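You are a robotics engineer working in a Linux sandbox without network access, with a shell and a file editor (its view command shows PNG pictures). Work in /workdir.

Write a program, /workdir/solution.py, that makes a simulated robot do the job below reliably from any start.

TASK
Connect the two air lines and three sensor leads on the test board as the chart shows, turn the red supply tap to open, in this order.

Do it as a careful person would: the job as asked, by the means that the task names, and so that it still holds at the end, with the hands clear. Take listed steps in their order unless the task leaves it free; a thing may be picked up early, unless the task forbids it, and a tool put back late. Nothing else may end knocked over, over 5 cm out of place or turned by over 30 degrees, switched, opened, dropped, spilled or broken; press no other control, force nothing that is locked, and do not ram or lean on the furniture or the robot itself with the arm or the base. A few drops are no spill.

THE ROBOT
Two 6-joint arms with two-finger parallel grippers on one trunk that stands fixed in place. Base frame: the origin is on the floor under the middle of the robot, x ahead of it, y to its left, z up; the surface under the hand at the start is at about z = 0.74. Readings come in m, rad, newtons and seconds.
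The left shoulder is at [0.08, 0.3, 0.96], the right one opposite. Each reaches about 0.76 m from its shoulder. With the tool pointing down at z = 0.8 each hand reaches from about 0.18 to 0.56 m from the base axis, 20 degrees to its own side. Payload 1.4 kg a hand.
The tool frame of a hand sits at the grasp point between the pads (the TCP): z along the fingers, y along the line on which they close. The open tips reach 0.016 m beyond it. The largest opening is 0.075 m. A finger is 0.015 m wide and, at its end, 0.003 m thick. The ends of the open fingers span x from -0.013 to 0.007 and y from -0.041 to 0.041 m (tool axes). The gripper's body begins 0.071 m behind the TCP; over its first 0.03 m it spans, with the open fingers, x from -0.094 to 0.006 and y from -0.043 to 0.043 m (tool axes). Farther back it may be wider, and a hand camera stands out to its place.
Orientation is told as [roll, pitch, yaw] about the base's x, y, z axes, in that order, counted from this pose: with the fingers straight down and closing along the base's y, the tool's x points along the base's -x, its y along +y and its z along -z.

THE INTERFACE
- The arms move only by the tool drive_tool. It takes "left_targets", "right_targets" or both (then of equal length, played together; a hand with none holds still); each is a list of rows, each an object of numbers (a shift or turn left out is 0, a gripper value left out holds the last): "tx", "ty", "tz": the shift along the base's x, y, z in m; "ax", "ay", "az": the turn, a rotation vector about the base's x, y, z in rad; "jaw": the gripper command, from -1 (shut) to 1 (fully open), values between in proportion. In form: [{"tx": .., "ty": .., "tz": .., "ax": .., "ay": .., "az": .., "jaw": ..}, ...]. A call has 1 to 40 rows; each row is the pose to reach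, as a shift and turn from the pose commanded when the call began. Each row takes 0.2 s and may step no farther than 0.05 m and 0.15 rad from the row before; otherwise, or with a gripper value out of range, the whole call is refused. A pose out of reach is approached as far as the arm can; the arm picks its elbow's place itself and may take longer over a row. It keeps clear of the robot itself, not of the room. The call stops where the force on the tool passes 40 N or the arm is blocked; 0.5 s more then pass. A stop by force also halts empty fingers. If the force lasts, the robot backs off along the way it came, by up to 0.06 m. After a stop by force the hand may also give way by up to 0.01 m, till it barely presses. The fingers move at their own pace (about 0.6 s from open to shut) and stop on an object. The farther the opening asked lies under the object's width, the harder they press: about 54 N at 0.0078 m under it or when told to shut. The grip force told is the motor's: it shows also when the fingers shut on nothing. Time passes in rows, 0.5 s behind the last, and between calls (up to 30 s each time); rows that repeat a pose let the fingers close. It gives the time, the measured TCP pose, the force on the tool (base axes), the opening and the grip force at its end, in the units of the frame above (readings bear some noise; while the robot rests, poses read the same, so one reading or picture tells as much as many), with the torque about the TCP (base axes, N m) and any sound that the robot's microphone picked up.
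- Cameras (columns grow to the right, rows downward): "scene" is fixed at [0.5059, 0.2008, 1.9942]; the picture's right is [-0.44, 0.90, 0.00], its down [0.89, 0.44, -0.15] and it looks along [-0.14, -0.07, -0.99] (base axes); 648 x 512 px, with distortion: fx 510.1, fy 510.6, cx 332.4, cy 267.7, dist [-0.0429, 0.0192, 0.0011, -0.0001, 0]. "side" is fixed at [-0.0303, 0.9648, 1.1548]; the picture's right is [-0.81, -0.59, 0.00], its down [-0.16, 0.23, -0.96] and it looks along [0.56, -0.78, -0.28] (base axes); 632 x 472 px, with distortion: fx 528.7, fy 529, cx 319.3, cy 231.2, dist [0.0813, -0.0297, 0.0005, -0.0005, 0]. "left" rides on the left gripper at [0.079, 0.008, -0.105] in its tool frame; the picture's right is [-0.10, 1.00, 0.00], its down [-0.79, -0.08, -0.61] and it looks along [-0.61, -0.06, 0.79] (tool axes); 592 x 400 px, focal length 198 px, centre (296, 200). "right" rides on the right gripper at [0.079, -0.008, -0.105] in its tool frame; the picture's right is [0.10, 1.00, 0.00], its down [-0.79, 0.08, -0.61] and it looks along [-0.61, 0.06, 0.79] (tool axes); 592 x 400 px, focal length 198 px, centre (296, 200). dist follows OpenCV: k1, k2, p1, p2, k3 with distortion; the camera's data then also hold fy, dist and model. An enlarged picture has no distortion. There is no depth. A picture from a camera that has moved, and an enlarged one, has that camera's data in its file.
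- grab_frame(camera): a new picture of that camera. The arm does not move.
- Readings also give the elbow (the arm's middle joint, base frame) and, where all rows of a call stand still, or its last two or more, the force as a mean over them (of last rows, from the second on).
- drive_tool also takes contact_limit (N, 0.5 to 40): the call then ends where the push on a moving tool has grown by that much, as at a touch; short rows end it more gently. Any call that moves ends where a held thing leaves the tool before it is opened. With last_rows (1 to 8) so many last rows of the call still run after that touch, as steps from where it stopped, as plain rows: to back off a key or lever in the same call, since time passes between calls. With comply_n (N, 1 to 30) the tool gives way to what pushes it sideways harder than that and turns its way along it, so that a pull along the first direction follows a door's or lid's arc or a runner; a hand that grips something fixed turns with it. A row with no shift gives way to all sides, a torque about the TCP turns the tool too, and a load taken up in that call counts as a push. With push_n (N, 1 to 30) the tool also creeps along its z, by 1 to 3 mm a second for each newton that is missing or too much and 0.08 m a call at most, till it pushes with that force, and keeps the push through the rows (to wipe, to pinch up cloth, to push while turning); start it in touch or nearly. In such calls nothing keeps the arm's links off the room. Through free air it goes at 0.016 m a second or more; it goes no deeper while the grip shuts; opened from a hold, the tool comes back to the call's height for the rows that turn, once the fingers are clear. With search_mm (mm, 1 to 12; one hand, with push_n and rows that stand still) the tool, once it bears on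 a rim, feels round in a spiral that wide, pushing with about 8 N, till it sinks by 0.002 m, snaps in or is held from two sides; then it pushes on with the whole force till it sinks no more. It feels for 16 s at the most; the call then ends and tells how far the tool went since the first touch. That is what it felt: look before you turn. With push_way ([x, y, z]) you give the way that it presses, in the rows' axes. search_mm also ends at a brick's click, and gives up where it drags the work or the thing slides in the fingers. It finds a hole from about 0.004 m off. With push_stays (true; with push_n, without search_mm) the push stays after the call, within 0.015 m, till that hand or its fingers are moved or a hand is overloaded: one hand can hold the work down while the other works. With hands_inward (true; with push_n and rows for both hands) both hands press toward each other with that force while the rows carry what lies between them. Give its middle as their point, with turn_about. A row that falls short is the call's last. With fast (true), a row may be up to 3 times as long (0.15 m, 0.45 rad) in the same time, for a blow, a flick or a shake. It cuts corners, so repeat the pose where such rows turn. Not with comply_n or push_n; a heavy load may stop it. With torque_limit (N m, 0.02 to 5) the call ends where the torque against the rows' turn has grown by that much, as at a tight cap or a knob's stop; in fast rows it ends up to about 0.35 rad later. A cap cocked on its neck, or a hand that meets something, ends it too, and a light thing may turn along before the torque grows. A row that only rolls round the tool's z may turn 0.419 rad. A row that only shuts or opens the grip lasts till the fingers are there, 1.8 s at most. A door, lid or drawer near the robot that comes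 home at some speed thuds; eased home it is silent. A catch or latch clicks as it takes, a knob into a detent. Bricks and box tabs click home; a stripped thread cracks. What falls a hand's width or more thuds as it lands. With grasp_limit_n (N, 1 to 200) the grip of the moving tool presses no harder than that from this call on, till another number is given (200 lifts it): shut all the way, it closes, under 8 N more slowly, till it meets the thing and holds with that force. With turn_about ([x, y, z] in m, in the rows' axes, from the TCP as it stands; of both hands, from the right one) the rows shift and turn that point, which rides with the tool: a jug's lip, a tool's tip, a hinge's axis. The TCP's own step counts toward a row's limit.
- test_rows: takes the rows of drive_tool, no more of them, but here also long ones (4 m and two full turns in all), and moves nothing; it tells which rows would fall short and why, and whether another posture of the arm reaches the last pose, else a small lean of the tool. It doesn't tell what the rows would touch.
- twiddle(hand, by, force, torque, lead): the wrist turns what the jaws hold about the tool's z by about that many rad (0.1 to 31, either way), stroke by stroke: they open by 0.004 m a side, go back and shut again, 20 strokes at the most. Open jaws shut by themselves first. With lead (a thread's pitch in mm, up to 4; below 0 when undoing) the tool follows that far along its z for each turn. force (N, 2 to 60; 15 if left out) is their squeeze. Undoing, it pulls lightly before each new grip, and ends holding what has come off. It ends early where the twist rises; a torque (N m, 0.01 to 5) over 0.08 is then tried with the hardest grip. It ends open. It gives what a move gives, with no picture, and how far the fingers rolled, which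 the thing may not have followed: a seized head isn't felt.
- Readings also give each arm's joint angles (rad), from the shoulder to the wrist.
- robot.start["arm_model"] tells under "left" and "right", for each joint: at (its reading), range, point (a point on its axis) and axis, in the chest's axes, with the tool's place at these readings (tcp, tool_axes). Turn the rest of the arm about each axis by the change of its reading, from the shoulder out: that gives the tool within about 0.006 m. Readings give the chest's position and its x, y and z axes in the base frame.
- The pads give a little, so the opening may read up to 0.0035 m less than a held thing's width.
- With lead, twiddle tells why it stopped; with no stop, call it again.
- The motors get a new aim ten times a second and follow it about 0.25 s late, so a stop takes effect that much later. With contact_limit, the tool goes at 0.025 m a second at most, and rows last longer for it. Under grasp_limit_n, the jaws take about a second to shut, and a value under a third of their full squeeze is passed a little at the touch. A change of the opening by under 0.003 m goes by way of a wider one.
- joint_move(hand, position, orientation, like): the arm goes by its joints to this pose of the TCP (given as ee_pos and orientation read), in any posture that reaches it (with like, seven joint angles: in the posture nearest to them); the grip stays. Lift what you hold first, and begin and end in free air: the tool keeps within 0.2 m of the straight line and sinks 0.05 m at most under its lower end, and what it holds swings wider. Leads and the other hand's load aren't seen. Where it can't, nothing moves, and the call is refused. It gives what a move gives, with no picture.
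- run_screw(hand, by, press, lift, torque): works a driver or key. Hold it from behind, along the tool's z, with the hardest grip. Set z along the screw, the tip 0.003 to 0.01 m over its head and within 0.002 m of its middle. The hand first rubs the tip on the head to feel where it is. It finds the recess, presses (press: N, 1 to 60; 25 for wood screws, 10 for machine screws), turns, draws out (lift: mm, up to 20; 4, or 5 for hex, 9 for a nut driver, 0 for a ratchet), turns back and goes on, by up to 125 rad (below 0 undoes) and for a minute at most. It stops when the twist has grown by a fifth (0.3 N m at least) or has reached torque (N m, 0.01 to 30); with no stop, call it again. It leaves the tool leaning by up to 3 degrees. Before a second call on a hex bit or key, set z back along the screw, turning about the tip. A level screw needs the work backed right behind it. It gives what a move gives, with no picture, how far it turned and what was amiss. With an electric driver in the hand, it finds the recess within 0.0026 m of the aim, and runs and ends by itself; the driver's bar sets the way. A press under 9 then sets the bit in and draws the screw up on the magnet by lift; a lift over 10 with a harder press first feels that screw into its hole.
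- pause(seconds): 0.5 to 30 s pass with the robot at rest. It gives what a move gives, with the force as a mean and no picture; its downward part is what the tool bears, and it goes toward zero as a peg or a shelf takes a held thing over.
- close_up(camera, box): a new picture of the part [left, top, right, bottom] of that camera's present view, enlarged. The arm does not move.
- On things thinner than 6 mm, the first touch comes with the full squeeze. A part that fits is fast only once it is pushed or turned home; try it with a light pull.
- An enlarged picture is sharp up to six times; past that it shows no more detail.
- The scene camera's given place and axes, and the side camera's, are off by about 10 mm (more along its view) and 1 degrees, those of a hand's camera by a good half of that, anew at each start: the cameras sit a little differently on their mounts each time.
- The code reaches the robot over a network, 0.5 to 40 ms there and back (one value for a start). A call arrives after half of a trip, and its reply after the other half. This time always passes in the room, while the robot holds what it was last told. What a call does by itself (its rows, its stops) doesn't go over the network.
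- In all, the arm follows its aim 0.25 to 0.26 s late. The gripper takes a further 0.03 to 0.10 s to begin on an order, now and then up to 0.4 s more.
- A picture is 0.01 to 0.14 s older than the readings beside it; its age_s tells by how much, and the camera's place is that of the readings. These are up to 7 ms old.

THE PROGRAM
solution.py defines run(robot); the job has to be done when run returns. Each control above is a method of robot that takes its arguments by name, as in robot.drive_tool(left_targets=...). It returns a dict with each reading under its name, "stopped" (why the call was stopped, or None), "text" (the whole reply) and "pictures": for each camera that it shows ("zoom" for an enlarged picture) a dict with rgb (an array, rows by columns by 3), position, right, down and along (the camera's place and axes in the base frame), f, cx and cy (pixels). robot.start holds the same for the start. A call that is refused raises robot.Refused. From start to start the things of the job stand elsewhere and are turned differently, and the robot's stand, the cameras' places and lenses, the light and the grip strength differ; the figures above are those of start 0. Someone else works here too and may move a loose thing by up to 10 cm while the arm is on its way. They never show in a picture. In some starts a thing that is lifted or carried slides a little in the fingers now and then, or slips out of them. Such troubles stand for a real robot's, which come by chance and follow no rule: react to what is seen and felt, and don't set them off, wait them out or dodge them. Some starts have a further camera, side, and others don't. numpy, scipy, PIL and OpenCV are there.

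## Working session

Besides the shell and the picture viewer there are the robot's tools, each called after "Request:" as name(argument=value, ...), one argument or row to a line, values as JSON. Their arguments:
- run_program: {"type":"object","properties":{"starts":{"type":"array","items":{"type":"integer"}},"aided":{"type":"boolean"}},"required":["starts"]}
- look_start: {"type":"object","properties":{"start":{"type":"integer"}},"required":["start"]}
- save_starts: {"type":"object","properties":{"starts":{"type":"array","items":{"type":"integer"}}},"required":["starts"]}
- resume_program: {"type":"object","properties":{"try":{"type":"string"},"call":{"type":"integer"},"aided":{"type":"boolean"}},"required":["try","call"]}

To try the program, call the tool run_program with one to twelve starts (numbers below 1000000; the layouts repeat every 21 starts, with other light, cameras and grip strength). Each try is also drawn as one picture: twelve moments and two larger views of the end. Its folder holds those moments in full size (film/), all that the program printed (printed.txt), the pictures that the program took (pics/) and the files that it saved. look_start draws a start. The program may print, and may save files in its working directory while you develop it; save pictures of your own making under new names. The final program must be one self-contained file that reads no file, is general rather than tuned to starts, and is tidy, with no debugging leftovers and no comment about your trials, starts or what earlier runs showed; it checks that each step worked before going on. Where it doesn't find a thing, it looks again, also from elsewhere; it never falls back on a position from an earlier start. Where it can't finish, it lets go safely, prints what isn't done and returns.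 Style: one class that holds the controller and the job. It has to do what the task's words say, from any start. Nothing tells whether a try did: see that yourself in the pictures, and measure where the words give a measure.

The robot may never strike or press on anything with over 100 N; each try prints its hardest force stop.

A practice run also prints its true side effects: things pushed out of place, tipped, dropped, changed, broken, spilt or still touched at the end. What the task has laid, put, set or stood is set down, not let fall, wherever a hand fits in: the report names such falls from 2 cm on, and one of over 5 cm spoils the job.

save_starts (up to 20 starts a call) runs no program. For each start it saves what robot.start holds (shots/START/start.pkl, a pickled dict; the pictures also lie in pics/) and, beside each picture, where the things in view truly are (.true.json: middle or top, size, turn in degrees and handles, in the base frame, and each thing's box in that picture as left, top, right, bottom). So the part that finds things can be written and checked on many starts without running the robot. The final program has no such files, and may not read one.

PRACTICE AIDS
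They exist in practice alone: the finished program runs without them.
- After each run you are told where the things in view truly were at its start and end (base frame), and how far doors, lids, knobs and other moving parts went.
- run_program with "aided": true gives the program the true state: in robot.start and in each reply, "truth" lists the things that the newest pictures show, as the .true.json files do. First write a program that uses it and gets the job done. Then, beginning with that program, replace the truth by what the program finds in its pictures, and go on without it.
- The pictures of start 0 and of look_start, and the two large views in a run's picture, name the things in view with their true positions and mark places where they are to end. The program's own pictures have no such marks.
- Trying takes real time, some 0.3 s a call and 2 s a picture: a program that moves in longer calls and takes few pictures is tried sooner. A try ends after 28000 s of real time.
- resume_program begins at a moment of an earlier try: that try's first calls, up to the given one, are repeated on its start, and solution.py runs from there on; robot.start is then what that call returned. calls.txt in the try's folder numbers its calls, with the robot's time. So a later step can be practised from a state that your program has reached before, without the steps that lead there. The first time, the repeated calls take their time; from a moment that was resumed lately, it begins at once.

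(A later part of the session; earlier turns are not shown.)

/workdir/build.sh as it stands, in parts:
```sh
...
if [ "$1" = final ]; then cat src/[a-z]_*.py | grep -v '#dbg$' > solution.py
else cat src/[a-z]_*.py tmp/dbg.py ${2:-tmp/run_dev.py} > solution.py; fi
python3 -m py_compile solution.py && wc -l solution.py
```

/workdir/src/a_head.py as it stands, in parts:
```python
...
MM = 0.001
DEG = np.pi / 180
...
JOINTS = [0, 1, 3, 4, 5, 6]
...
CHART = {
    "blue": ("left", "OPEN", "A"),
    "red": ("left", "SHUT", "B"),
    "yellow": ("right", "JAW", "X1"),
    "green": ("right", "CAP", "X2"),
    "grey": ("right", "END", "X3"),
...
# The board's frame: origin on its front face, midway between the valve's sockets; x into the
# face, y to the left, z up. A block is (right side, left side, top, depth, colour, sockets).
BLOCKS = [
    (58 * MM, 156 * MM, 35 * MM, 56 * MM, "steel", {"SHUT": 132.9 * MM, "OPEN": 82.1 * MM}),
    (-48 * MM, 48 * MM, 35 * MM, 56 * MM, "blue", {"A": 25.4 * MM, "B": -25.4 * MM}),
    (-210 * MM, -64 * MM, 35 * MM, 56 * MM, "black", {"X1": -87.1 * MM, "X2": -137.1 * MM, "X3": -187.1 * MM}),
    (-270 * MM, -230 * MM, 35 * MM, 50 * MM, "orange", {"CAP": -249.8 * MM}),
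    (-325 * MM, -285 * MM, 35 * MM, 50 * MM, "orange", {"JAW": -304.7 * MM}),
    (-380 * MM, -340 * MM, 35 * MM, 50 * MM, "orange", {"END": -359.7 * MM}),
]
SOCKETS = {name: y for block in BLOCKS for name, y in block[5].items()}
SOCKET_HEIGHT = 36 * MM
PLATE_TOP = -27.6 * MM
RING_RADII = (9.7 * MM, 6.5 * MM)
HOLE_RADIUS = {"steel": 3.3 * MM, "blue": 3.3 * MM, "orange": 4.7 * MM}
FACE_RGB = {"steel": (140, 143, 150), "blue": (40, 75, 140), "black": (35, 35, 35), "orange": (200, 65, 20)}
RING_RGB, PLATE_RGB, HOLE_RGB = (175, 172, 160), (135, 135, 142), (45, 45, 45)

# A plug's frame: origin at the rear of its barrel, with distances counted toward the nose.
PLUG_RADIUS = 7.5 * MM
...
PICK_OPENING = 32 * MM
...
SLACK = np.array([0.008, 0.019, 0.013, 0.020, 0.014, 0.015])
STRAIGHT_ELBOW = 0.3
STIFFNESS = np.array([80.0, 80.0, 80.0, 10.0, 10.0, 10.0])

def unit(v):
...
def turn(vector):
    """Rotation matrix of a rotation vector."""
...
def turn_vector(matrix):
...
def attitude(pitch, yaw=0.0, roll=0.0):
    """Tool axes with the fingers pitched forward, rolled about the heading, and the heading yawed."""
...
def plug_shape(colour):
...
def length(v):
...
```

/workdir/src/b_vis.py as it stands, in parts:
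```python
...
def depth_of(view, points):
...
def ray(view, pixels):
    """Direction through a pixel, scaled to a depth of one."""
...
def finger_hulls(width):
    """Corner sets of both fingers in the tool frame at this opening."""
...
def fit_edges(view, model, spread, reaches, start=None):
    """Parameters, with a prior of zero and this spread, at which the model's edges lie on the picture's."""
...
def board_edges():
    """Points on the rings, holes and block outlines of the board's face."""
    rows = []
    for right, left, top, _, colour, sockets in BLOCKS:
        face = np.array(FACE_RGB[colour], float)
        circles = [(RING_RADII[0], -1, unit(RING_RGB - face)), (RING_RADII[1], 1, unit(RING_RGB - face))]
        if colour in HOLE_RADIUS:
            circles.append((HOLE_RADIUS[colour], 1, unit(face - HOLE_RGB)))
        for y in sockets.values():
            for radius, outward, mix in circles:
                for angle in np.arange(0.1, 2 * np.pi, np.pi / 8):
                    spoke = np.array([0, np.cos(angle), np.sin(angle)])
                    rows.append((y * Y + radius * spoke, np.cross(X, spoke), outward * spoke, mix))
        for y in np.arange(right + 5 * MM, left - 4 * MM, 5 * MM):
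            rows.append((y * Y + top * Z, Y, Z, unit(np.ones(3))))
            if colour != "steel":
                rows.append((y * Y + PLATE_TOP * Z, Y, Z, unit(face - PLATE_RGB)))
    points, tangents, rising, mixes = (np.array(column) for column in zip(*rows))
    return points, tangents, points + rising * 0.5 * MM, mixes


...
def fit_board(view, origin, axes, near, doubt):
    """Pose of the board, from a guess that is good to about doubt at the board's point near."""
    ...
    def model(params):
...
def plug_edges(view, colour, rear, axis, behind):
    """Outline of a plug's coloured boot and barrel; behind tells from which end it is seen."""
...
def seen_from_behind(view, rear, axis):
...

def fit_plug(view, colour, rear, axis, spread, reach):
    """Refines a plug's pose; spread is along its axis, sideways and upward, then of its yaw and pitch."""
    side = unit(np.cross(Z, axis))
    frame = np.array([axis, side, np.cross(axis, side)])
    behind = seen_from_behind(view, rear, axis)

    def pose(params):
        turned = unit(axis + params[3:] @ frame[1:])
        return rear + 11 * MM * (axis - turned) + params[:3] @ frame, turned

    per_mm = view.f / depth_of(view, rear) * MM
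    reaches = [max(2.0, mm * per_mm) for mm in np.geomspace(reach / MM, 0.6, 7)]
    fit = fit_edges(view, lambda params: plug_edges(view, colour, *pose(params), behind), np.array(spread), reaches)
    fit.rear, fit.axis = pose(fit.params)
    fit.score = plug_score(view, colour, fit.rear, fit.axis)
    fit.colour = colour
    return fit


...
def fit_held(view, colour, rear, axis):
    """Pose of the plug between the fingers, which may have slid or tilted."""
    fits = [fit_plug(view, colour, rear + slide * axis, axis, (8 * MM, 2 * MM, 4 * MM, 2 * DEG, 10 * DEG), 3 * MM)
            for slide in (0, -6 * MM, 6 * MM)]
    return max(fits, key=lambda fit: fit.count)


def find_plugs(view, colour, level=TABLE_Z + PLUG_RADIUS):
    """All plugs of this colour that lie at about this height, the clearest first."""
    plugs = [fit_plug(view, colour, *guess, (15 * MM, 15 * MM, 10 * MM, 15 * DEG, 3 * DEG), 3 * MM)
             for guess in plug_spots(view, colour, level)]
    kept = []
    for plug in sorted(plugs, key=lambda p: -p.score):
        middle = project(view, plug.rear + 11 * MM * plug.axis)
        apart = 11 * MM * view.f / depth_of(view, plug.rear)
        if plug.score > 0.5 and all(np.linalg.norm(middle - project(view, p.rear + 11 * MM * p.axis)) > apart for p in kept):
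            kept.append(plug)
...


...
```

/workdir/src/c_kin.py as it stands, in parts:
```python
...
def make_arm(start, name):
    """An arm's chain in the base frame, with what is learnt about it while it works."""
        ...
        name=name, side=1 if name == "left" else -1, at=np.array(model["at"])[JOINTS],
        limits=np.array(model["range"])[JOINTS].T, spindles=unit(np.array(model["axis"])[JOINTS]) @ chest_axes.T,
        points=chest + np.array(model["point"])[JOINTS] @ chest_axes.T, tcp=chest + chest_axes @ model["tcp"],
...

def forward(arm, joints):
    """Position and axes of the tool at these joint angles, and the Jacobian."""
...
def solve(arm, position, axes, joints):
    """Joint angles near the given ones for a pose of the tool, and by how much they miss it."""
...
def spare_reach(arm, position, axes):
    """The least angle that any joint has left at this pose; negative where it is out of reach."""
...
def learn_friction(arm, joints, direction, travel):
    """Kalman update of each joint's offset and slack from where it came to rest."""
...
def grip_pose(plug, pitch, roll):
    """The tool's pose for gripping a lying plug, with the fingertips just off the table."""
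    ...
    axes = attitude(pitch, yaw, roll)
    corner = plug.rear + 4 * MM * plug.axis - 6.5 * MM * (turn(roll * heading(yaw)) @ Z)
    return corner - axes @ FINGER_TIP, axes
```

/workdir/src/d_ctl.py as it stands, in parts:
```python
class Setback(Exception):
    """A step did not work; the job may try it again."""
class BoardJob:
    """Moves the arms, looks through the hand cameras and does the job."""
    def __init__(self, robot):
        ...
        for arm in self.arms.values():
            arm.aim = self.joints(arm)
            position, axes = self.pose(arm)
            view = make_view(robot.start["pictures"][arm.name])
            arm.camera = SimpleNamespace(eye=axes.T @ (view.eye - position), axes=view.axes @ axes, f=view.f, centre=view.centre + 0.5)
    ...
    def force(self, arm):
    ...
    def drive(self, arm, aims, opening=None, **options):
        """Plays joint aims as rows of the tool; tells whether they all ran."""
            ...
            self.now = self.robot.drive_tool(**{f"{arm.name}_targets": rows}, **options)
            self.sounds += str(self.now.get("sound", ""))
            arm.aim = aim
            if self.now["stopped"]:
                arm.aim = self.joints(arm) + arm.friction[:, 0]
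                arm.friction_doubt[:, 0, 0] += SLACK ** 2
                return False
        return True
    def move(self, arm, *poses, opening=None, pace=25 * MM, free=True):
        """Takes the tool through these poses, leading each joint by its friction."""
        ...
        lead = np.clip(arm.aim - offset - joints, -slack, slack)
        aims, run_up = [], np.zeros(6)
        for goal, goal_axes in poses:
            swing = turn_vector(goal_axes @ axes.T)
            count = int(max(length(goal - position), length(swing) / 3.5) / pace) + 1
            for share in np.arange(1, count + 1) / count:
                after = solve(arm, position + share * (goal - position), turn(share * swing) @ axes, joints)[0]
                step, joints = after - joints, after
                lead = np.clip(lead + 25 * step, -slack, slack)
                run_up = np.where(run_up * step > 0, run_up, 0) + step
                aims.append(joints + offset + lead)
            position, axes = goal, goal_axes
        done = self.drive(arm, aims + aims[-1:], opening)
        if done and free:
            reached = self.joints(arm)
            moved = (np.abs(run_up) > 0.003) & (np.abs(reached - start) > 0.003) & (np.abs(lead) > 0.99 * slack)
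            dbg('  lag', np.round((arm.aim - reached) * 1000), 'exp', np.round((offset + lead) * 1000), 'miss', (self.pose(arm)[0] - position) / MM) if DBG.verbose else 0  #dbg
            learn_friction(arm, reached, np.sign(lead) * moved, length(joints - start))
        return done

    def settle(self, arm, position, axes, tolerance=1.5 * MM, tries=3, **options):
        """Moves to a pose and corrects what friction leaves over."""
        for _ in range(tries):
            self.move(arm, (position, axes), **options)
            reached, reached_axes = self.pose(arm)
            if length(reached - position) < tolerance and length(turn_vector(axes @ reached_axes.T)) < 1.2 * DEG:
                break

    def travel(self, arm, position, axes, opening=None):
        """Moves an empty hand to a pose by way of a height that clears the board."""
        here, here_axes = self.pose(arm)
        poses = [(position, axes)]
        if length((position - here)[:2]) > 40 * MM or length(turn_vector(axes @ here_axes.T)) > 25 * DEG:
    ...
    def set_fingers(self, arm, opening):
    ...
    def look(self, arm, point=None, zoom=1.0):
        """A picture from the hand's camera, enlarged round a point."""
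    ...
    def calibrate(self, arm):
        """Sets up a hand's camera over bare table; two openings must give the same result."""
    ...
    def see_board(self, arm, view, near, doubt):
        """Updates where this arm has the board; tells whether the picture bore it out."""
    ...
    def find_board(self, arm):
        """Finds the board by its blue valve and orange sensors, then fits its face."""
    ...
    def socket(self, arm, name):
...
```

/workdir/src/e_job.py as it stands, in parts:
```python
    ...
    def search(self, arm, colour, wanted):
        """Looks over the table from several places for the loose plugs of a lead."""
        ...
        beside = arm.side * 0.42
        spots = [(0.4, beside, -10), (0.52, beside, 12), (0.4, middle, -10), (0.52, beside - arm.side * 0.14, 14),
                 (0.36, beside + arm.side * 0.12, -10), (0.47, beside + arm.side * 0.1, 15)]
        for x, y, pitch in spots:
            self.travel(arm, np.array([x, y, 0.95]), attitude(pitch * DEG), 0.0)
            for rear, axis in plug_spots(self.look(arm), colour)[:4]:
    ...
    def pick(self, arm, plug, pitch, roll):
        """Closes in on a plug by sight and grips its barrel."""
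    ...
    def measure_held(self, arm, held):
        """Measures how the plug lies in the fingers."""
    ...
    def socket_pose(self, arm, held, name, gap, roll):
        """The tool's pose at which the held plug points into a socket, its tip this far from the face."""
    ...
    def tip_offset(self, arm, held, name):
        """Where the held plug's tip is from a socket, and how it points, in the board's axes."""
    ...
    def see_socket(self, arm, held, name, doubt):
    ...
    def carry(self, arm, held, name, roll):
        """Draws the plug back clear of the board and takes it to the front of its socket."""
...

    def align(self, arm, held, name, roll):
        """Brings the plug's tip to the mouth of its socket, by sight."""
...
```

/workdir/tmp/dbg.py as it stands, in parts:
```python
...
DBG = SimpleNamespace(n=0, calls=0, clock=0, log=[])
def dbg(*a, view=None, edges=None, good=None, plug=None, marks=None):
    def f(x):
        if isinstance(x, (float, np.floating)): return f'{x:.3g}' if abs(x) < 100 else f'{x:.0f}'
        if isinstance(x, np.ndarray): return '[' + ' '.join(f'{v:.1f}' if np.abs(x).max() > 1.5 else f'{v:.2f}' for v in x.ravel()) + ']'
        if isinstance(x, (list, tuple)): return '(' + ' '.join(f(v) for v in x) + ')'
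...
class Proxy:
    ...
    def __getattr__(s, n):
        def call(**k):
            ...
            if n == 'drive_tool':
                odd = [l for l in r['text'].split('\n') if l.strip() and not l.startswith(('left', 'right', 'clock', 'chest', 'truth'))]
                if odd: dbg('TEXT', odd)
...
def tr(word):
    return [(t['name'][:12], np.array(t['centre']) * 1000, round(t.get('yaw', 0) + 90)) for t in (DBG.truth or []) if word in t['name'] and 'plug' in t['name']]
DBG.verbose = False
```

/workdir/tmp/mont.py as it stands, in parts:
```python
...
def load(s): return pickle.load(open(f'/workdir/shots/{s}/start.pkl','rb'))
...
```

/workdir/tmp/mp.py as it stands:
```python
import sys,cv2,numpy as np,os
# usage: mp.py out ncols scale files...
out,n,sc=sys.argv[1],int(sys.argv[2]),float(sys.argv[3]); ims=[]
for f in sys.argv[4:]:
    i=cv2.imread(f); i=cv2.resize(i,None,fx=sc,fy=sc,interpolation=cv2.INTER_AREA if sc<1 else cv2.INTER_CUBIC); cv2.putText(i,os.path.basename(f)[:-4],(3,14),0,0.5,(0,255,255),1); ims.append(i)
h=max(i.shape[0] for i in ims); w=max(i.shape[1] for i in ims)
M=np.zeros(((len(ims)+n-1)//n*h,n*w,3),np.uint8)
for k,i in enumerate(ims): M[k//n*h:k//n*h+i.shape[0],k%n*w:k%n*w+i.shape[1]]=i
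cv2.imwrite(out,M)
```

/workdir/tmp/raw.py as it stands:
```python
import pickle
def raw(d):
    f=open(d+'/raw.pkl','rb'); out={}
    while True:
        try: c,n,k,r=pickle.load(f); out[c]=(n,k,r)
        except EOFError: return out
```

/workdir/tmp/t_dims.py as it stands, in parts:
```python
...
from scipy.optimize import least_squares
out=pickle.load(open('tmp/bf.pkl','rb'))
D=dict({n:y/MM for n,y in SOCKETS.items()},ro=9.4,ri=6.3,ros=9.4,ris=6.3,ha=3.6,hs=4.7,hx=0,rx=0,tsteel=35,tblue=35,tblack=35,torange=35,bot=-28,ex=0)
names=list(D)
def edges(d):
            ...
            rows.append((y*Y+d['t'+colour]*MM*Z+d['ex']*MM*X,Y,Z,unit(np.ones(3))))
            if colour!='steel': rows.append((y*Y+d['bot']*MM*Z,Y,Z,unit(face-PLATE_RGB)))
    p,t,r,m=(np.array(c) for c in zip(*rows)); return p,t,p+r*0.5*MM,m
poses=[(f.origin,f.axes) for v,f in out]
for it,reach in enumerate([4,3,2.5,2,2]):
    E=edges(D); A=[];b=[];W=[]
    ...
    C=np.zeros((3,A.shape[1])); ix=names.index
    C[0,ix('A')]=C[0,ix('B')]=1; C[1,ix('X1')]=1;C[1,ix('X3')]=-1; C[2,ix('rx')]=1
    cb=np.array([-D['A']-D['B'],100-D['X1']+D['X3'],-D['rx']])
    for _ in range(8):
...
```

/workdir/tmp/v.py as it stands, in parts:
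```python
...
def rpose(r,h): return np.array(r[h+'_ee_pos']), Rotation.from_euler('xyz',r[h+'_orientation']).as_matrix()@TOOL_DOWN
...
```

View /workdir/tmp/a.png

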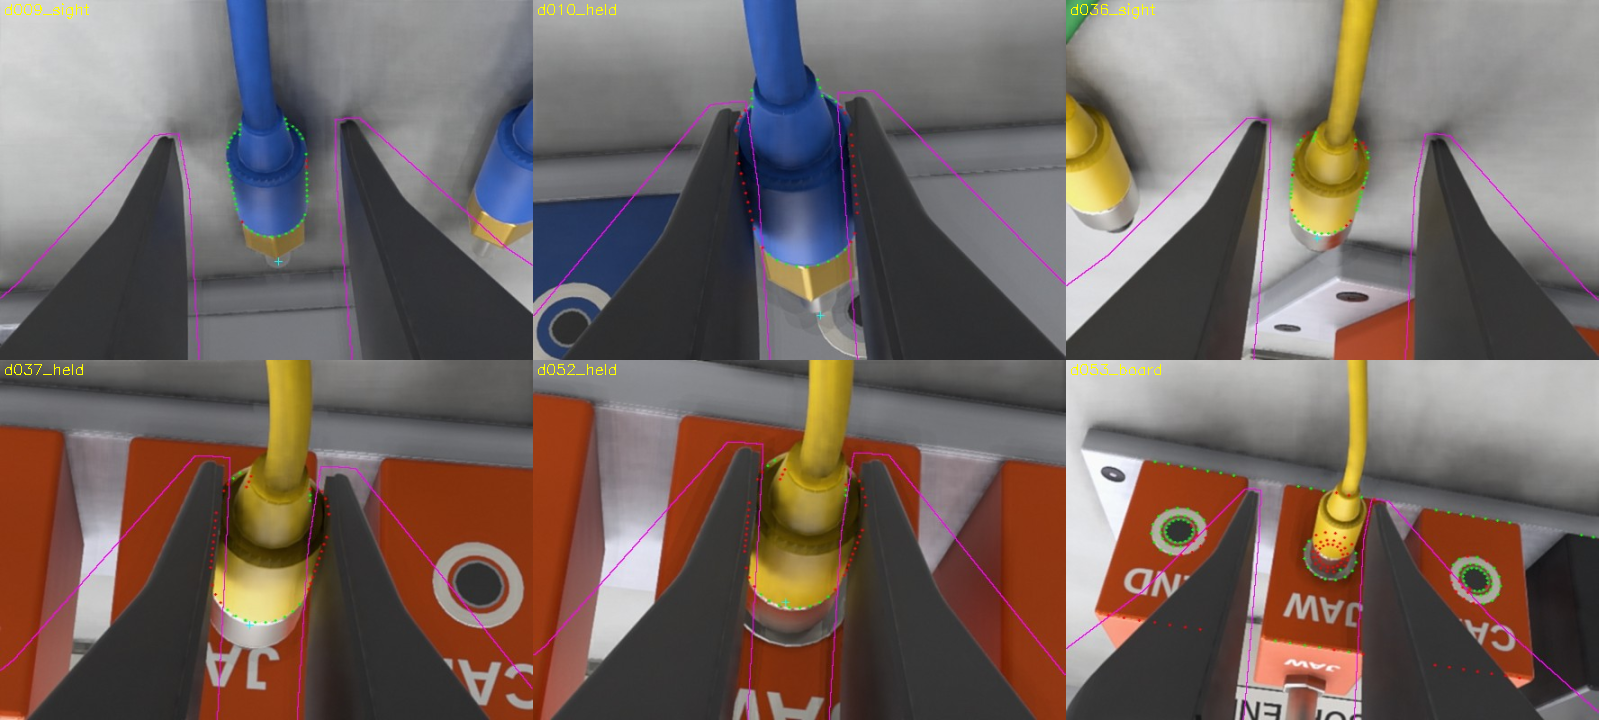

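```bash
cd /workdir; cat > tmp/t_stiff3.py <<'E'
exec(open('/workdir/tmp/v.py').read()); exec(open('src/c_kin.py').read())
from raw import raw
R=raw('runs/008_start4'); st=pickle.load(open('shots/4/start.pkl','rb'))
for h,cs in (('left',[46,48,50,52,54,56]),('right',[108,110,112,114,116,118,120,122])):
    a=make_arm(st,h); A=[];T=[]
    n,k,r=R[cs[0]]; q=solve(a,*rpose(r,h),np.array(r[h+'_joint angles'])[JOINTS])[0]; p,Rm,_=forward(a,q+ (np.array([-5,15,-21,-15,-2,0]) if h=='left' else np.array([-8,15,-16,-10,2,-10]))*1e-3)
    for i,c in enumerate(cs):
        n,k,r=R[c]; row=k[h+'_targets'][-1]
        if i: p=p+[row['tx'],row['ty'],row['tz']]; Rm=turn([row['ax'],row['ay'],row['az']])@Rm
        q=solve(a,*rpose(r,h),np.array(r[h+'_joint angles'])[JOINTS])[0]; qc=solve(a,p,Rm,q)[0]
        w=np.r_[r[h+'_mean force'],r[h+'_torque']]; A.append(qc-q); T.append(-forward(a,q)[2].T@w)
        print(np.round((qc-q)*1000),T[-1],np.round((p-rpose(r,h)[0])*1000))
    A=np.array(A);T=np.array(T); print(h,[round(np.polyfit(A[:,i],T[:,i],1)[0],1) for i in range(6)])
E
python3 tmp/t_stiff3.py
```

```text
[ -5.  15. -21. -15.  -2.  -0.] [ 0.04 -0.54 -1.66 -1.    0.02 -0.04] [10.  1.  1.]
[ -0.   9. -35. -50.   1.   1.] [ 0.39 -1.15 -2.83 -1.64 -0.22  0.03] [25.  0.  8.]
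[   0.    3.  -40. -118.   -2.   -2.] [ 0.33 -1.72 -3.65 -2.04 -0.15 -0.05] [43. -1. 17.]
[   0.   -4.  -56. -169.   -2.   -1.] [ 0.38 -2.53 -5.18 -2.9  -0.12 -0.09] [62. -1. 28.]
[  -1.  -12.  -75. -213.   -4.   -5.] [ 0.26 -3.17 -6.39 -3.6  -0.09 -0.01] [79. -1. 42.]
[   0.  -19.  -83. -274.   -4.   -6.] [ 0.32 -3.4  -7.08 -4.04 -0.11 -0.07] [96. -1. 55.]
left [np.float64(61.6), np.float64(87.9), np.float64(87.2), np.float64(11.9), np.float64(-20.8), np.float64(4.6)]
[ -8.  15. -16. -10.   2. -10.] [-0.46 -0.54 -1.94 -1.19  0.17  0.04] [ 7. -0. -1.]
[-12.   9. -20. -36.  24.  -8.] [-0.96 -1.1  -2.7  -1.59  0.42  0.03] [17. -0.  4.]
[-20.   3. -31. -73.  50. -13.] [-1.27 -1.81 -3.4  -1.96  0.61  0.06] [32. -0. 13.]
[ -30.   -2.  -40. -117.   74.  -13.] [-2.06 -1.92 -3.85 -2.22  0.91  0.01] [48. -0. 22.]
[ -39.   -7.  -54. -155.  101.  -17.] [-2.48 -2.5  -5.13 -2.96  1.16 -0.02] [64. -1. 33.]
[ -46.  -10.  -65. -198.  131.  -16.] [-3.14 -3.11 -5.94 -3.39  1.41  0.01] [79. -3. 44.]
[ -54.  -23.  -74. -243.  164.  -20.] [-3.88 -4.08 -6.87 -3.83  1.77 -0.03] [94. -5. 60.]
[ -68.  -24.  -97. -304.  201.  -28.] [-5.21 -4.37 -8.49 -4.85  2.24 -0.08] [115.  -9.  78.]
right [np.float64(75.6), np.float64(95.2), np.float64(78.9), np.float64(12.0), np.float64(10.1), np.float64(6.3)]
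```

```bash
cd /workdir; cat >> tmp/v.py <<'E'
def dload(path):
    d=pickle.load(open(path,'rb')); v=SimpleNamespace(**d['view']); v.rgb=v.rgb.astype(np.float32); v.masks={}; d['v']=v; return d
E
cat > tmp/t_dims2.py <<'E'
exec(open('/workdir/tmp/v.py').read())
out=pickle.load(open('tmp/bf.pkl','rb'))
for run,o in (('008_start4',np.array([0.447,0.215,0.783])),('007_start0',np.array([0.447,0.215,0.783]))):
    R=np.eye(3)
    for f in sorted(glob.glob(f'runs/{run}/d*.pkl')):
        d=dload(f)
        if d['tag'][0]!='board': continue
        v=d['v']; c=v.eye+ray(v,[296,200])*0.17; near=Y*np.clip(c[1]-0.215,-0.35,0.13)
        ft=fit_board(v,o,np.eye(3),near,25*MM)
        if ft.share>0.6 and int(f[-7:-4])%2: out.append((v,ft))
print(len(out))
D=dict({n:y/MM*1.025 for n,y in SOCKETS.items()},ro=9.9,ri=6.6,ros=9.9,ris=6.6,ha=3.4,hs=4.8,hx=0,rx=0,tsteel=36,tblue=36,tblack=36,torange=36,bot=-28.3,ex=0,bx=0)
src=open('tmp/t_dims.py').read()
body=src[src.index('names=list(D)'):].replace("d['bot']*MM*Z","d['bot']*MM*Z+d['bx']*MM*X").replace("C[1,ix('X1')]=1;C[1,ix('X3')]=-1","C[1,ix('OPEN')]=1;C[1,ix('JAW')]=-1").replace("100-D['X1']+D['X3']","396.5-D['OPEN']+D['JAW']")
body=body.replace("poses=[(f.origin,f.axes) for v,f in out]","poses=[(v.eye+(f.origin-v.eye)*1.025,f.axes) for v,f in out]").replace('[4,3,2.5,2,2]','[5,4,3,2.5,2,2]')
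exec(body)
E
python3 tmp/t_dims2.py
```

```text
37
0.1334563848841315 0.9413257688862346
0.11812810976306946 0.9644211140274133
0.11199699875889321 0.9772827850715444
0.1089876695642854 0.9817283211022915
0.10375031528410301 0.9895336309065723
0.10410690236313169 0.987603305785124
{'SHUT': 135.81, 'OPEN': 83.98, 'A': 26.06, 'B': -26.06, 'X1': -89.32, 'X2': -140.64, 'X3': -191.98, 'CAP': -256.24, 'JAW': -312.52, 'END': -368.8, 'ro': 9.86, 'ri': 6.65, 'ros': 10.02, 'ris': 6.7, 'ha': 3.37, 'hs': 4.79, 'hx': -0.21, 'rx': -0.0, 'tsteel': 35.33, 'tblue': 35.72, 'tblack': 35.82, 'torange': 35.4, 'bot': -29.4, 'ex': 1.62, 'bx': 1.18}
```

```bash
cd /workdir; ls runs/008_start4/film; python3 tmp/mp.py tmp/a.png 2 1.2 runs/006_start4/pics/006_right.png runs/006_start4/pics/007_zoom.png $(ls runs/008_start4/film/* | sed -n '4p;11p')
```

```text
00_0s.png
01_13s.png
02_24s.png
03_29s.png
04_41s.png
05_52s.png
06_64s.png
07_77s.png
08_90s.png
09_97s.png
10_109s.png
11_117s.png
```

View /workdir/tmp/a.png

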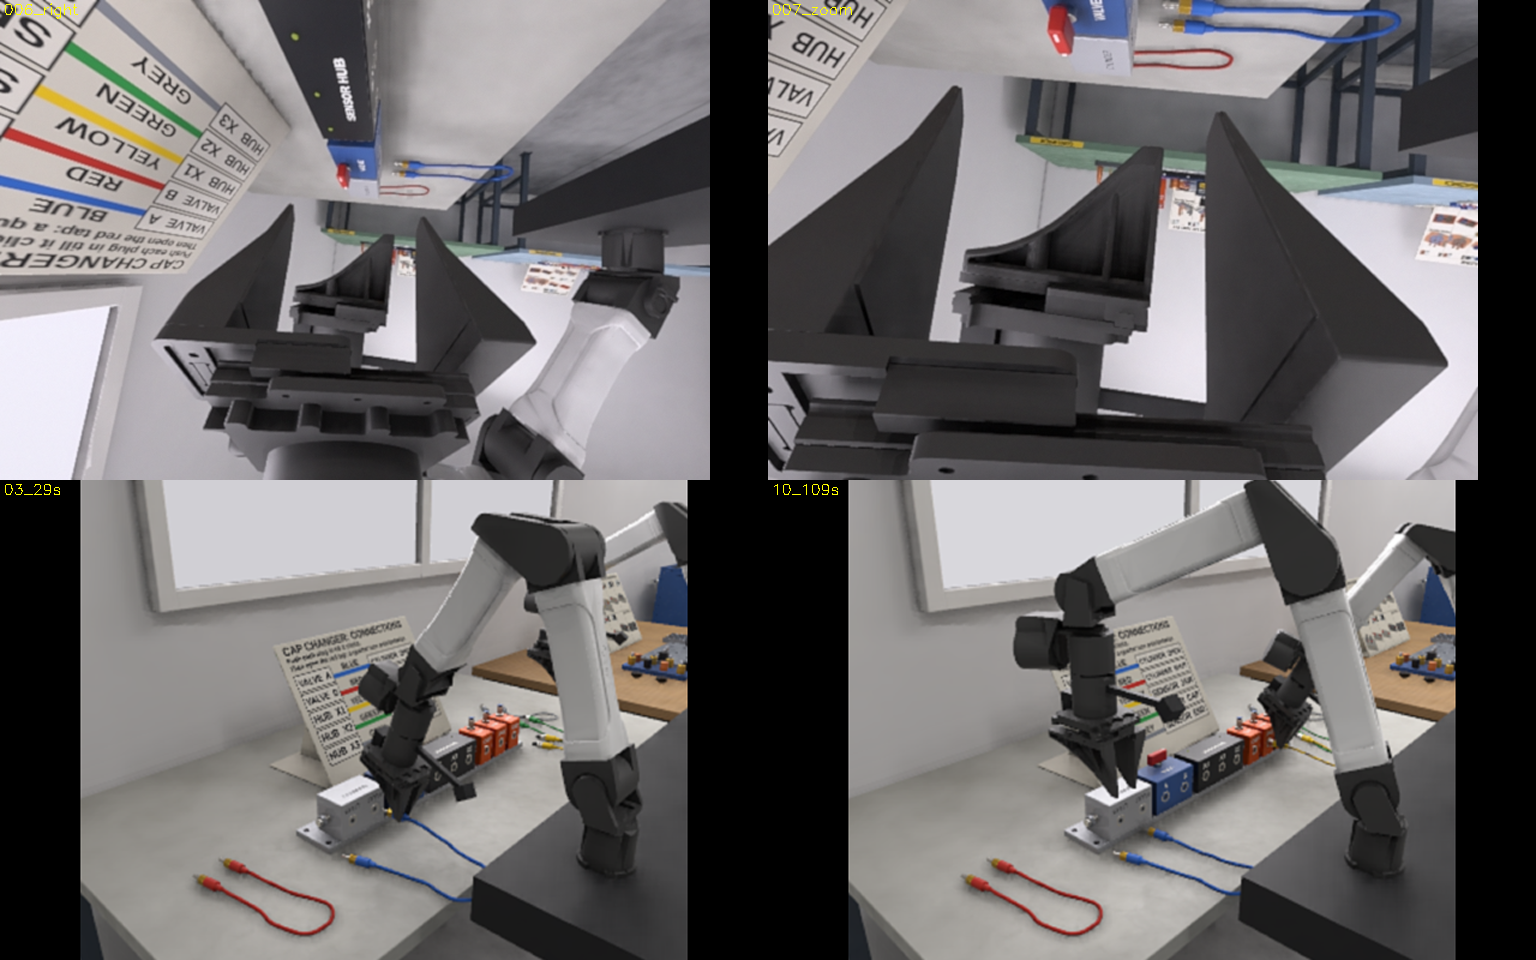

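```bash
cd /workdir; python3 - <<'E'
s=open('src/a_head.py').read()
a=s.index('BLOCKS = ['); b=s.index('FACE_RGB')
s=s[:a]+'''BLOCKS = [
    (60 * MM, 160 * MM, "steel", {"SHUT": 135.9 * MM, "OPEN": 84.0 * MM}),
    (-50 * MM, 50 * MM, "blue", {"A": 26.0 * MM, "B": -26.0 * MM}),
    (-215 * MM, -66 * MM, "black", {"X1": -89.3 * MM, "X2": -140.6 * MM, "X3": -192.0 * MM}),
    (-277 * MM, -235 * MM, "orange", {"CAP": -256.2 * MM}),
    (-333 * MM, -291 * MM, "orange", {"JAW": -312.5 * MM}),
    (-390 * MM, -348 * MM, "orange", {"END": -368.8 * MM}),
]
SOCKETS = {name: y for block in BLOCKS for name, y in block[3].items()}
SOCKET_HEIGHT = 43 * MM
BLOCK_TOP, BLOCK_FOOT, BLOCK_SETBACK = 35.6 * MM, -29.4 * MM, 1.4 * MM
RING_RADII = (9.95 * MM, 6.7 * MM)
HOLE_RADIUS = {"steel": 3.4 * MM, "blue": 3.4 * MM, "orange": 4.8 * MM}
# What the hand must keep out of: the plate, the blocks, the sensor heads, the tap and the rod end.
BOARD_BOXES = np.array([[[-10, -418, -45], [72, 186, -29]], [[0, -391, -45], [60, 161, 36]], [[12, -382, 0], [48, -243, 62]],
                        [[20, -26, 0], [72, 26, 62]], [[15, 160, -14], [45, 180, 14]]]) * MM
'''+s[b:]
s=s.replace("A block is (right side, left side, top, depth, colour, sockets).","A block is (right side, left side, colour, sockets).")
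s=s.replace("STIFFNESS = np.array([80.0, 80.0, 80.0, 10.0, 10.0, 10.0])","STIFFNESS = np.array([80.0, 80.0, 80.0, 11.0, 10.0, 10.0])\nJOINT_MARGIN = 0.06")
open('src/a_head.py','w').write(s)

s=open('src/b_vis.py').read()
s=s.replace('for right, left, top, _, colour, sockets in BLOCKS:','for right, left, colour, sockets in BLOCKS:')
s=s.replace('(y * Y + top * Z, Y, Z,','(np.array([BLOCK_SETBACK, y, BLOCK_TOP]), Y, Z,').replace('(y * Y + PLATE_TOP * Z, Y, Z,','(np.array([BLOCK_SETBACK, y, BLOCK_FOOT]), Y, Z,')
s=s.replace('''def fit_plug(view, colour, rear, axis, spread, reach):
    """Refines a plug's pose; spread is along its axis, sideways and upward, then of its yaw and pitch."""
    side = unit(np.cross(Z, axis))
    frame = np.array([axis, side, np.cross(axis, side)])
    behind = seen_from_behind(view, rear, axis)

    def pose(params):
        turned = unit(axis + params[3:] @ frame[1:])
        return rear + 11 * MM * (axis - turned) + params[:3] @ frame, turned

    per_mm = view.f / depth_of(view, rear) * MM
    reaches = [max(2.0, mm * per_mm) for mm in np.geomspace(reach / MM, 0.6, 7)]
    fit = fit_edges(view, lambda params: plug_edges(view, colour, *pose(params), behind), np.array(spread), reaches)
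''','''def fit_plug(view, colour, rear, axis, spread, start=None):
    """Refines a plug's pose; spread is along the line of sight, sideways and upward of it, then of yaw and pitch."""
    sight = unit(rear + 11 * MM * axis - view.eye)
    shifts = np.array([sight, unit(np.cross(view.axes[1], sight)), unit(np.cross(sight, np.cross(sight, view.axes[1])))])
    side = unit(np.cross(Z, axis))
    tilts = np.array([side, np.cross(axis, side)])
    behind = seen_from_behind(view, rear, axis)

    def pose(params):
        turned = unit(axis + params[3:] @ tilts)
        return rear + 11 * MM * (axis - turned) + params[:3] @ shifts, turned

    per_mm = view.f / depth_of(view, rear) * MM
    reaches = [max(2.0, mm * per_mm) for mm in np.geomspace(3, 0.6, 7)]
    fit = fit_edges(view, lambda params: plug_edges(view, colour, *pose(params), behind), np.array(spread), reaches, start)
''')
s=s.replace('''    fits = [fit_plug(view, colour, rear + slide * axis, axis, (8 * MM, 2 * MM, 4 * MM, 2 * DEG, 10 * DEG), 3 * MM)
            for slide in (0, -6 * MM, 6 * MM)]
''','''    spread = (0.4 * MM, 1 * MM, 4 * MM, 1.5 * DEG, 8 * DEG)
    fits = [fit_plug(view, colour, rear, axis, spread, (0, 0, slide, 0, 0)) for slide in (0, -3 * MM, 3 * MM)]
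''')
s=s.replace('(15 * MM, 15 * MM, 10 * MM, 15 * DEG, 3 * DEG), 3 * MM)','(15 * MM, 15 * MM, 15 * MM, 15 * DEG, 3 * DEG))')
open('src/b_vis.py','w').write(s)

s=open('src/c_kin.py').read()
s=s.replace('limits=np.array(model["range"])[JOINTS].T, spindles','limits=np.array(model["range"])[JOINTS].T + [[JOINT_MARGIN], [-JOINT_MARGIN]],\n        spindles')
s+='''

def hand_points(opening):
    """Points spread over the fingers, the gripper's body and the camera, in the tool frame."""
    body = np.array([[x, y, z] for x in (-94, -44, 6) for y in (-50, 0, 50) for z in (-71, -100)]) * MM
    camera = np.array([[x, y, z] for x in (66, 104) for y in (-26, 26) for z in (-130, -92)]) * MM
    return np.vstack([(hull[:, None] + hull[None]).reshape(-1, 3) / 2 for hull in finger_hulls(opening)] + [body, camera])


def board_clearance(board, points):
    """The least distance of these points from the board; negative inside it."""
    local = ((points - board[0]) @ board[1])[:, None]
    outside = np.maximum(BOARD_BOXES[:, 0] - local, local - BOARD_BOXES[:, 1])
    return np.min(np.linalg.norm(np.maximum(outside, 0), axis=-1) + np.minimum(outside.max(-1), 0))


def plan_grip(arm, plug):
    """The best way to grip a plug, as (cost, pitch, roll), or None if there is none."""
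    options = []
    hand = hand_points(PICK_OPENING)
    for pitch in np.array([28, 24, 32, 36, 40, 14, 0, -14]) * DEG:
        for roll in np.array([0, 8, -8, 16, -16]) * DEG:
            cost = abs(pitch - 28 * DEG) / DEG + abs(roll) / DEG * 0.6 + 30 * (not fit_to_insert(pitch))
            if options and cost > min(options)[0]:
                continue
            position, axes = grip_pose(plug, pitch, roll)
            spare = min(spare_reach(arm, position + lift * Z, axes) for lift in (0, 45 * MM))
            clear = board_clearance(arm.board, position + hand @ axes.T)
            if spare > 0.02 and clear > -3 * MM:
                options.append((cost + max(8 * MM - clear, 0) / MM * 4 + max(0.15 - spare, 0) * 60, pitch, roll))
    return min(options, default=None)


def fit_to_insert(pitch):
    """Whether a plug gripped at this pitch can go home without the hand meeting the board."""
    return 22 * DEG < pitch < 42 * DEG
'''
s=s.replace("6.5 * MM * (turn","6 * MM * (turn")
open('src/c_kin.py','w').write(s)

s=open('src/d_ctl.py').read()
s=s.replace('''self.sounds += str(self.now.get("sound", ""))''','''self.sounds += str(self.now.get("heard", ""))''')
a=s.index('        aims, run_up = [], np.zeros(6)'); b=s.index('    def settle(')
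s=s[:a]+'''        aims, run_up = [], np.zeros(6)
        for leg, (goal, goal_axes) in enumerate(poses, 1):
            swing = turn_vector(goal_axes @ axes.T)
            count = int(max(length(goal - position), length(swing) / 3.5) / pace) + 1
            shares = np.arange(1, count + 1) / count
            if leg == len(poses) and length(goal - position) > 4 * MM:
                shares = np.r_[shares[:-1], 1 - 0.4 / count, 1 - 0.12 / count, 1]
            for share in shares:
                after = solve(arm, position + share * (goal - position), turn(share * swing) @ axes, joints)[0]
                step, joints = after - joints, after
                lead = np.clip(lead + 25 * step, -slack, slack)
                run_up = np.where(run_up * step > 0, run_up, 0) + step
                aims.append(joints + offset + lead)
            position, axes = goal, goal_axes
        done = self.drive(arm, aims + aims[-1:], opening)
        if done and free:
            reached = self.joints(arm)
            dbg('  lag', np.round((arm.aim - reached) * 1000), 'exp', np.round((offset + lead) * 1000), 'miss', (self.pose(arm)[0] - position) / MM) if DBG.verbose or np.abs(reached - joints).max() > 0.02 else 0  #dbg
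            if np.abs(reached - joints).max() > 0.025:
                self.forget_aim(arm, lead)
            else:
                driven = (np.abs(run_up) > 0.002) & (np.abs(lead) > 0.99 * slack)
                learn_friction(arm, reached, np.sign(lead) * driven, length(joints - start))
        return done

    def forget_aim(self, arm, lead):
        """Takes the aim afresh from where the arm stands, when the robot has not kept to the one sent."""
        arm.aim = self.joints(arm) + arm.friction[:, 0] + lead
        arm.friction_doubt[:, 0, 0] += 0.006 ** 2

'''+s[b:]
s=s.replace('''                arm.aim = self.joints(arm) + arm.friction[:, 0]
                arm.friction_doubt[:, 0, 0] += SLACK ** 2
''','''                arm.aim = self.joints(arm)
                arm.friction[:, 0] = 0
''')
open('src/d_ctl.py','w').write(s)

s=open('src/e_job.py').read()
s=s.replace('(0.4, beside, -10), (0.52, beside, 12), (0.4, middle, -10)','(0.38, beside, -6), (0.52, beside, 12), (0.38, middle, -6)').replace('(0.36, beside + arm.side * 0.12, -10)','(0.34, beside + arm.side * 0.1, -4)').replace('np.array([x, y, 0.95])','np.array([x, y, 0.93])')
a=s.index('    def align(')
s=s[:a]+'''    def enter(self, arm, held, name, roll):
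        """Brings the plug's tip into the mouth of its socket along the camera's line of sight.

        On that line an error in the plug's distance from the camera does not make it miss.
        """
        for tries in range(7):
            position, axes = self.socket_pose(arm, held, name, 0.0, roll)
            sight = unit(self.socket(arm, name) - position - axes @ (arm.camera.eye + arm.camera_shift))
            self.move(arm, (position - (14 if tries == 0 else 6) * MM * sight, axes), pace=8 * MM)
            if tries == 0:
                self.measure_held(arm, held)
            self.see_socket(arm, held, name, 5 * MM if tries < 2 else 2 * MM)
            tip, axis = self.tip_offset(arm, held, name)
            aside = np.cross(tip, sight @ arm.board[1])
            dbg('tip', tip / MM, 'aside', length(aside) / MM, axis[1:] / DEG)  #dbg
            if tries and length(aside) < (0.6 + 0.15 * tries) * MM and length(axis[1:]) < 2 * DEG:
                break
        position, axes = self.socket_pose(arm, held, name, 0.0, roll)
        self.move(arm, (position + 4 * MM * sight, axes), pace=4 * MM, free=False)

    def press(self, arm, held, newtons, rows):
        """Pushes the held plug along the sockets' axis, or pulls it, with a force that has no sideways part."""
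        joints = self.joints(arm)
        _, axes, jacobian = forward(arm, joints)
        way = arm.board[1][:, 0] * np.sign(newtons)
        torques = jacobian.T @ np.r_[way, np.cross(axes @ (held.rear + 40 * MM * held.axis), way)] * abs(newtons)
        offset, slack = arm.friction.T
        lead = np.clip(np.linalg.solve(jacobian, np.r_[way, 0, 0, 0]), -1, 1) * slack
        aim = joints + offset + lead + torques / STIFFNESS
        return self.drive(arm, list(np.linspace(arm.aim, aim, rows + 1)[1:]) + [aim])

    def report(self, arm, held, name, tag):  #dbg
        self.see_socket(arm, held, name, 2 * MM); tip, axis = self.tip_offset(arm, held, name)  #dbg
        dbg(tag, tip / MM, axis[1:] / DEG, self.force(arm), tr(held.colour))  #dbg

    def insert(self, arm, held, name, roll):
        """Pushes the held plug home; tells whether it latched."""
        self.enter(arm, held, name, roll)
        self.report(arm, held, name, 'entered')  #dbg
        self.sounds = ""
        self.press(arm, held, 4, 2)
        self.report(arm, held, name, 'press4')  #dbg
        for newtons in (12, 20, 28):
            self.press(arm, held, newtons, 2)
            self.report(arm, held, name, f'press{newtons}')  #dbg
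            if self.sounds:
                break
        self.press(arm, held, 0, 4)
        before = self.pose(arm)[0]
        self.press(arm, held, -3, 2)
        self.report(arm, held, name, 'pulled')  #dbg
        gave = (before - self.pose(arm)[0]) @ arm.board[1][:, 0]
        self.press(arm, held, 0, 1)
        dbg('gave', gave / MM, self.sounds)  #dbg
        return bool(self.sounds)

    def release(self, arm):
        self.set_fingers(arm, 28 * MM)
        position, axes = self.pose(arm)
        self.move(arm, (position + np.array([-10, 0, 25]) * MM, axes), pace=12 * MM)

    def socket_roll(self, arm, held, name):
        """The least roll about the plug at which the arm can work at this socket."""
        rolls = np.array([0, 8, -8, 16, -16, 24, -24, 32, -32, 40, -40]) * DEG
        spares = [min(spare_reach(arm, *self.socket_pose(arm, held, name, gap, roll)) for gap in (35 * MM, -16 * MM)) for roll in rolls]
        dbg('spares', np.array(spares))  #dbg
        return rolls[np.argmax(np.minimum(spares, 0.35) - 0.2 * np.abs(rolls))]

    def plug_in(self, arm, colour, name, loose):
        """Takes one of the lead's loose plugs to a socket."""
        plugs = self.search(arm, colour, loose)
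        dbg('truth', tr(colour))  #dbg
        plans = [(plan_grip(arm, plug), plug) for plug in plugs]
        dbg('plans', [p and (p[0], p[1] / DEG, p[2] / DEG) for p, _ in plans])  #dbg
        plans = [(plan[0] + 100 * arm.side * plug.rear[1], plan, plug) for plan, plug in plans if plan]
        if not plans:
            raise Setback(f"no {colour} plug is within reach")
        _, (_, pitch, roll), plug = min(plans, key=lambda plan: plan[0])
        held = self.pick(arm, plug, pitch, roll)
        if not fit_to_insert(pitch):
            raise Setback("needs a new grip")
        roll = self.socket_roll(arm, held, name)
        self.carry(arm, held, name, roll)
        self.see_socket(arm, held, name, 20 * MM)
        for _ in range(2):
            if self.insert(arm, held, name, roll):
                self.release(arm)
                self.look_seated(arm, colour, name)
                return
        raise Setback(f"the {colour} plug did not latch in {name}")

    def look_seated(self, arm, colour, name):
        view = self.look(arm, self.socket(arm, name) - 20 * MM * X, 2.5)
        self.see_board(arm, view, SOCKETS[name] * Y, 5 * MM)
        origin, axes = self.socket(arm, name), arm.board[1]
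        fit = fit_plug(view, colour, origin - axes[:, 0] * plug_shape(colour).collar, axes[:, 0], (15 * MM, 15 * MM, 15 * MM, 15 * DEG, 15 * DEG))
        dbg('seated', colour, name, (fit.rear - origin) @ axes / MM, (fit.axis @ axes)[1:] / DEG, fit.score, tr(colour), view=view, plug=fit)  #dbg

    def work(self):
        for arm in self.arms.values():
            self.calibrate(arm)
            self.find_board(arm)
            for colour, (hand, *names) in CHART.items():
                if hand == arm.name:
                    try:
                        for k, name in enumerate(names):
                            dbg('=====', colour, name)  #dbg
                            self.plug_in(arm, colour, name, 2 - k)
                    except Setback as setback:
                        dbg('SETBACK', setback)  #dbg
                        self.release(arm)
            self.travel(arm, np.array([0.33, arm.side * 0.45, 0.92]), attitude(0))
'''
open('src/e_job.py','w').write(s)
s=open('tmp/dbg.py').read()
s=s.replace("'chest', 'truth'))]","'chest', 'truth', 'stops so far', 'heard'))]").replace("(t['name'][:12], np.array(t['centre']) * 1000, round(t.get('yaw', 0) + 90))","(*[round(c * 1000) for c in t['centre']], round(t.get('yaw', 0) + 90))")
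s=s.replace("' '.join(f'{v:.1f}' if","' '.join(f'{v:.0f}' if np.abs(x).max() > 99 else f'{v:.1f}' if")
open('tmp/dbg.py','w').write(s)
E
cat > tmp/run_dev.py <<'E'
def run(robot):
    BoardJob(Proxy(robot)).work()
E
./build.sh dev
```

```text
1054 solution.py
```

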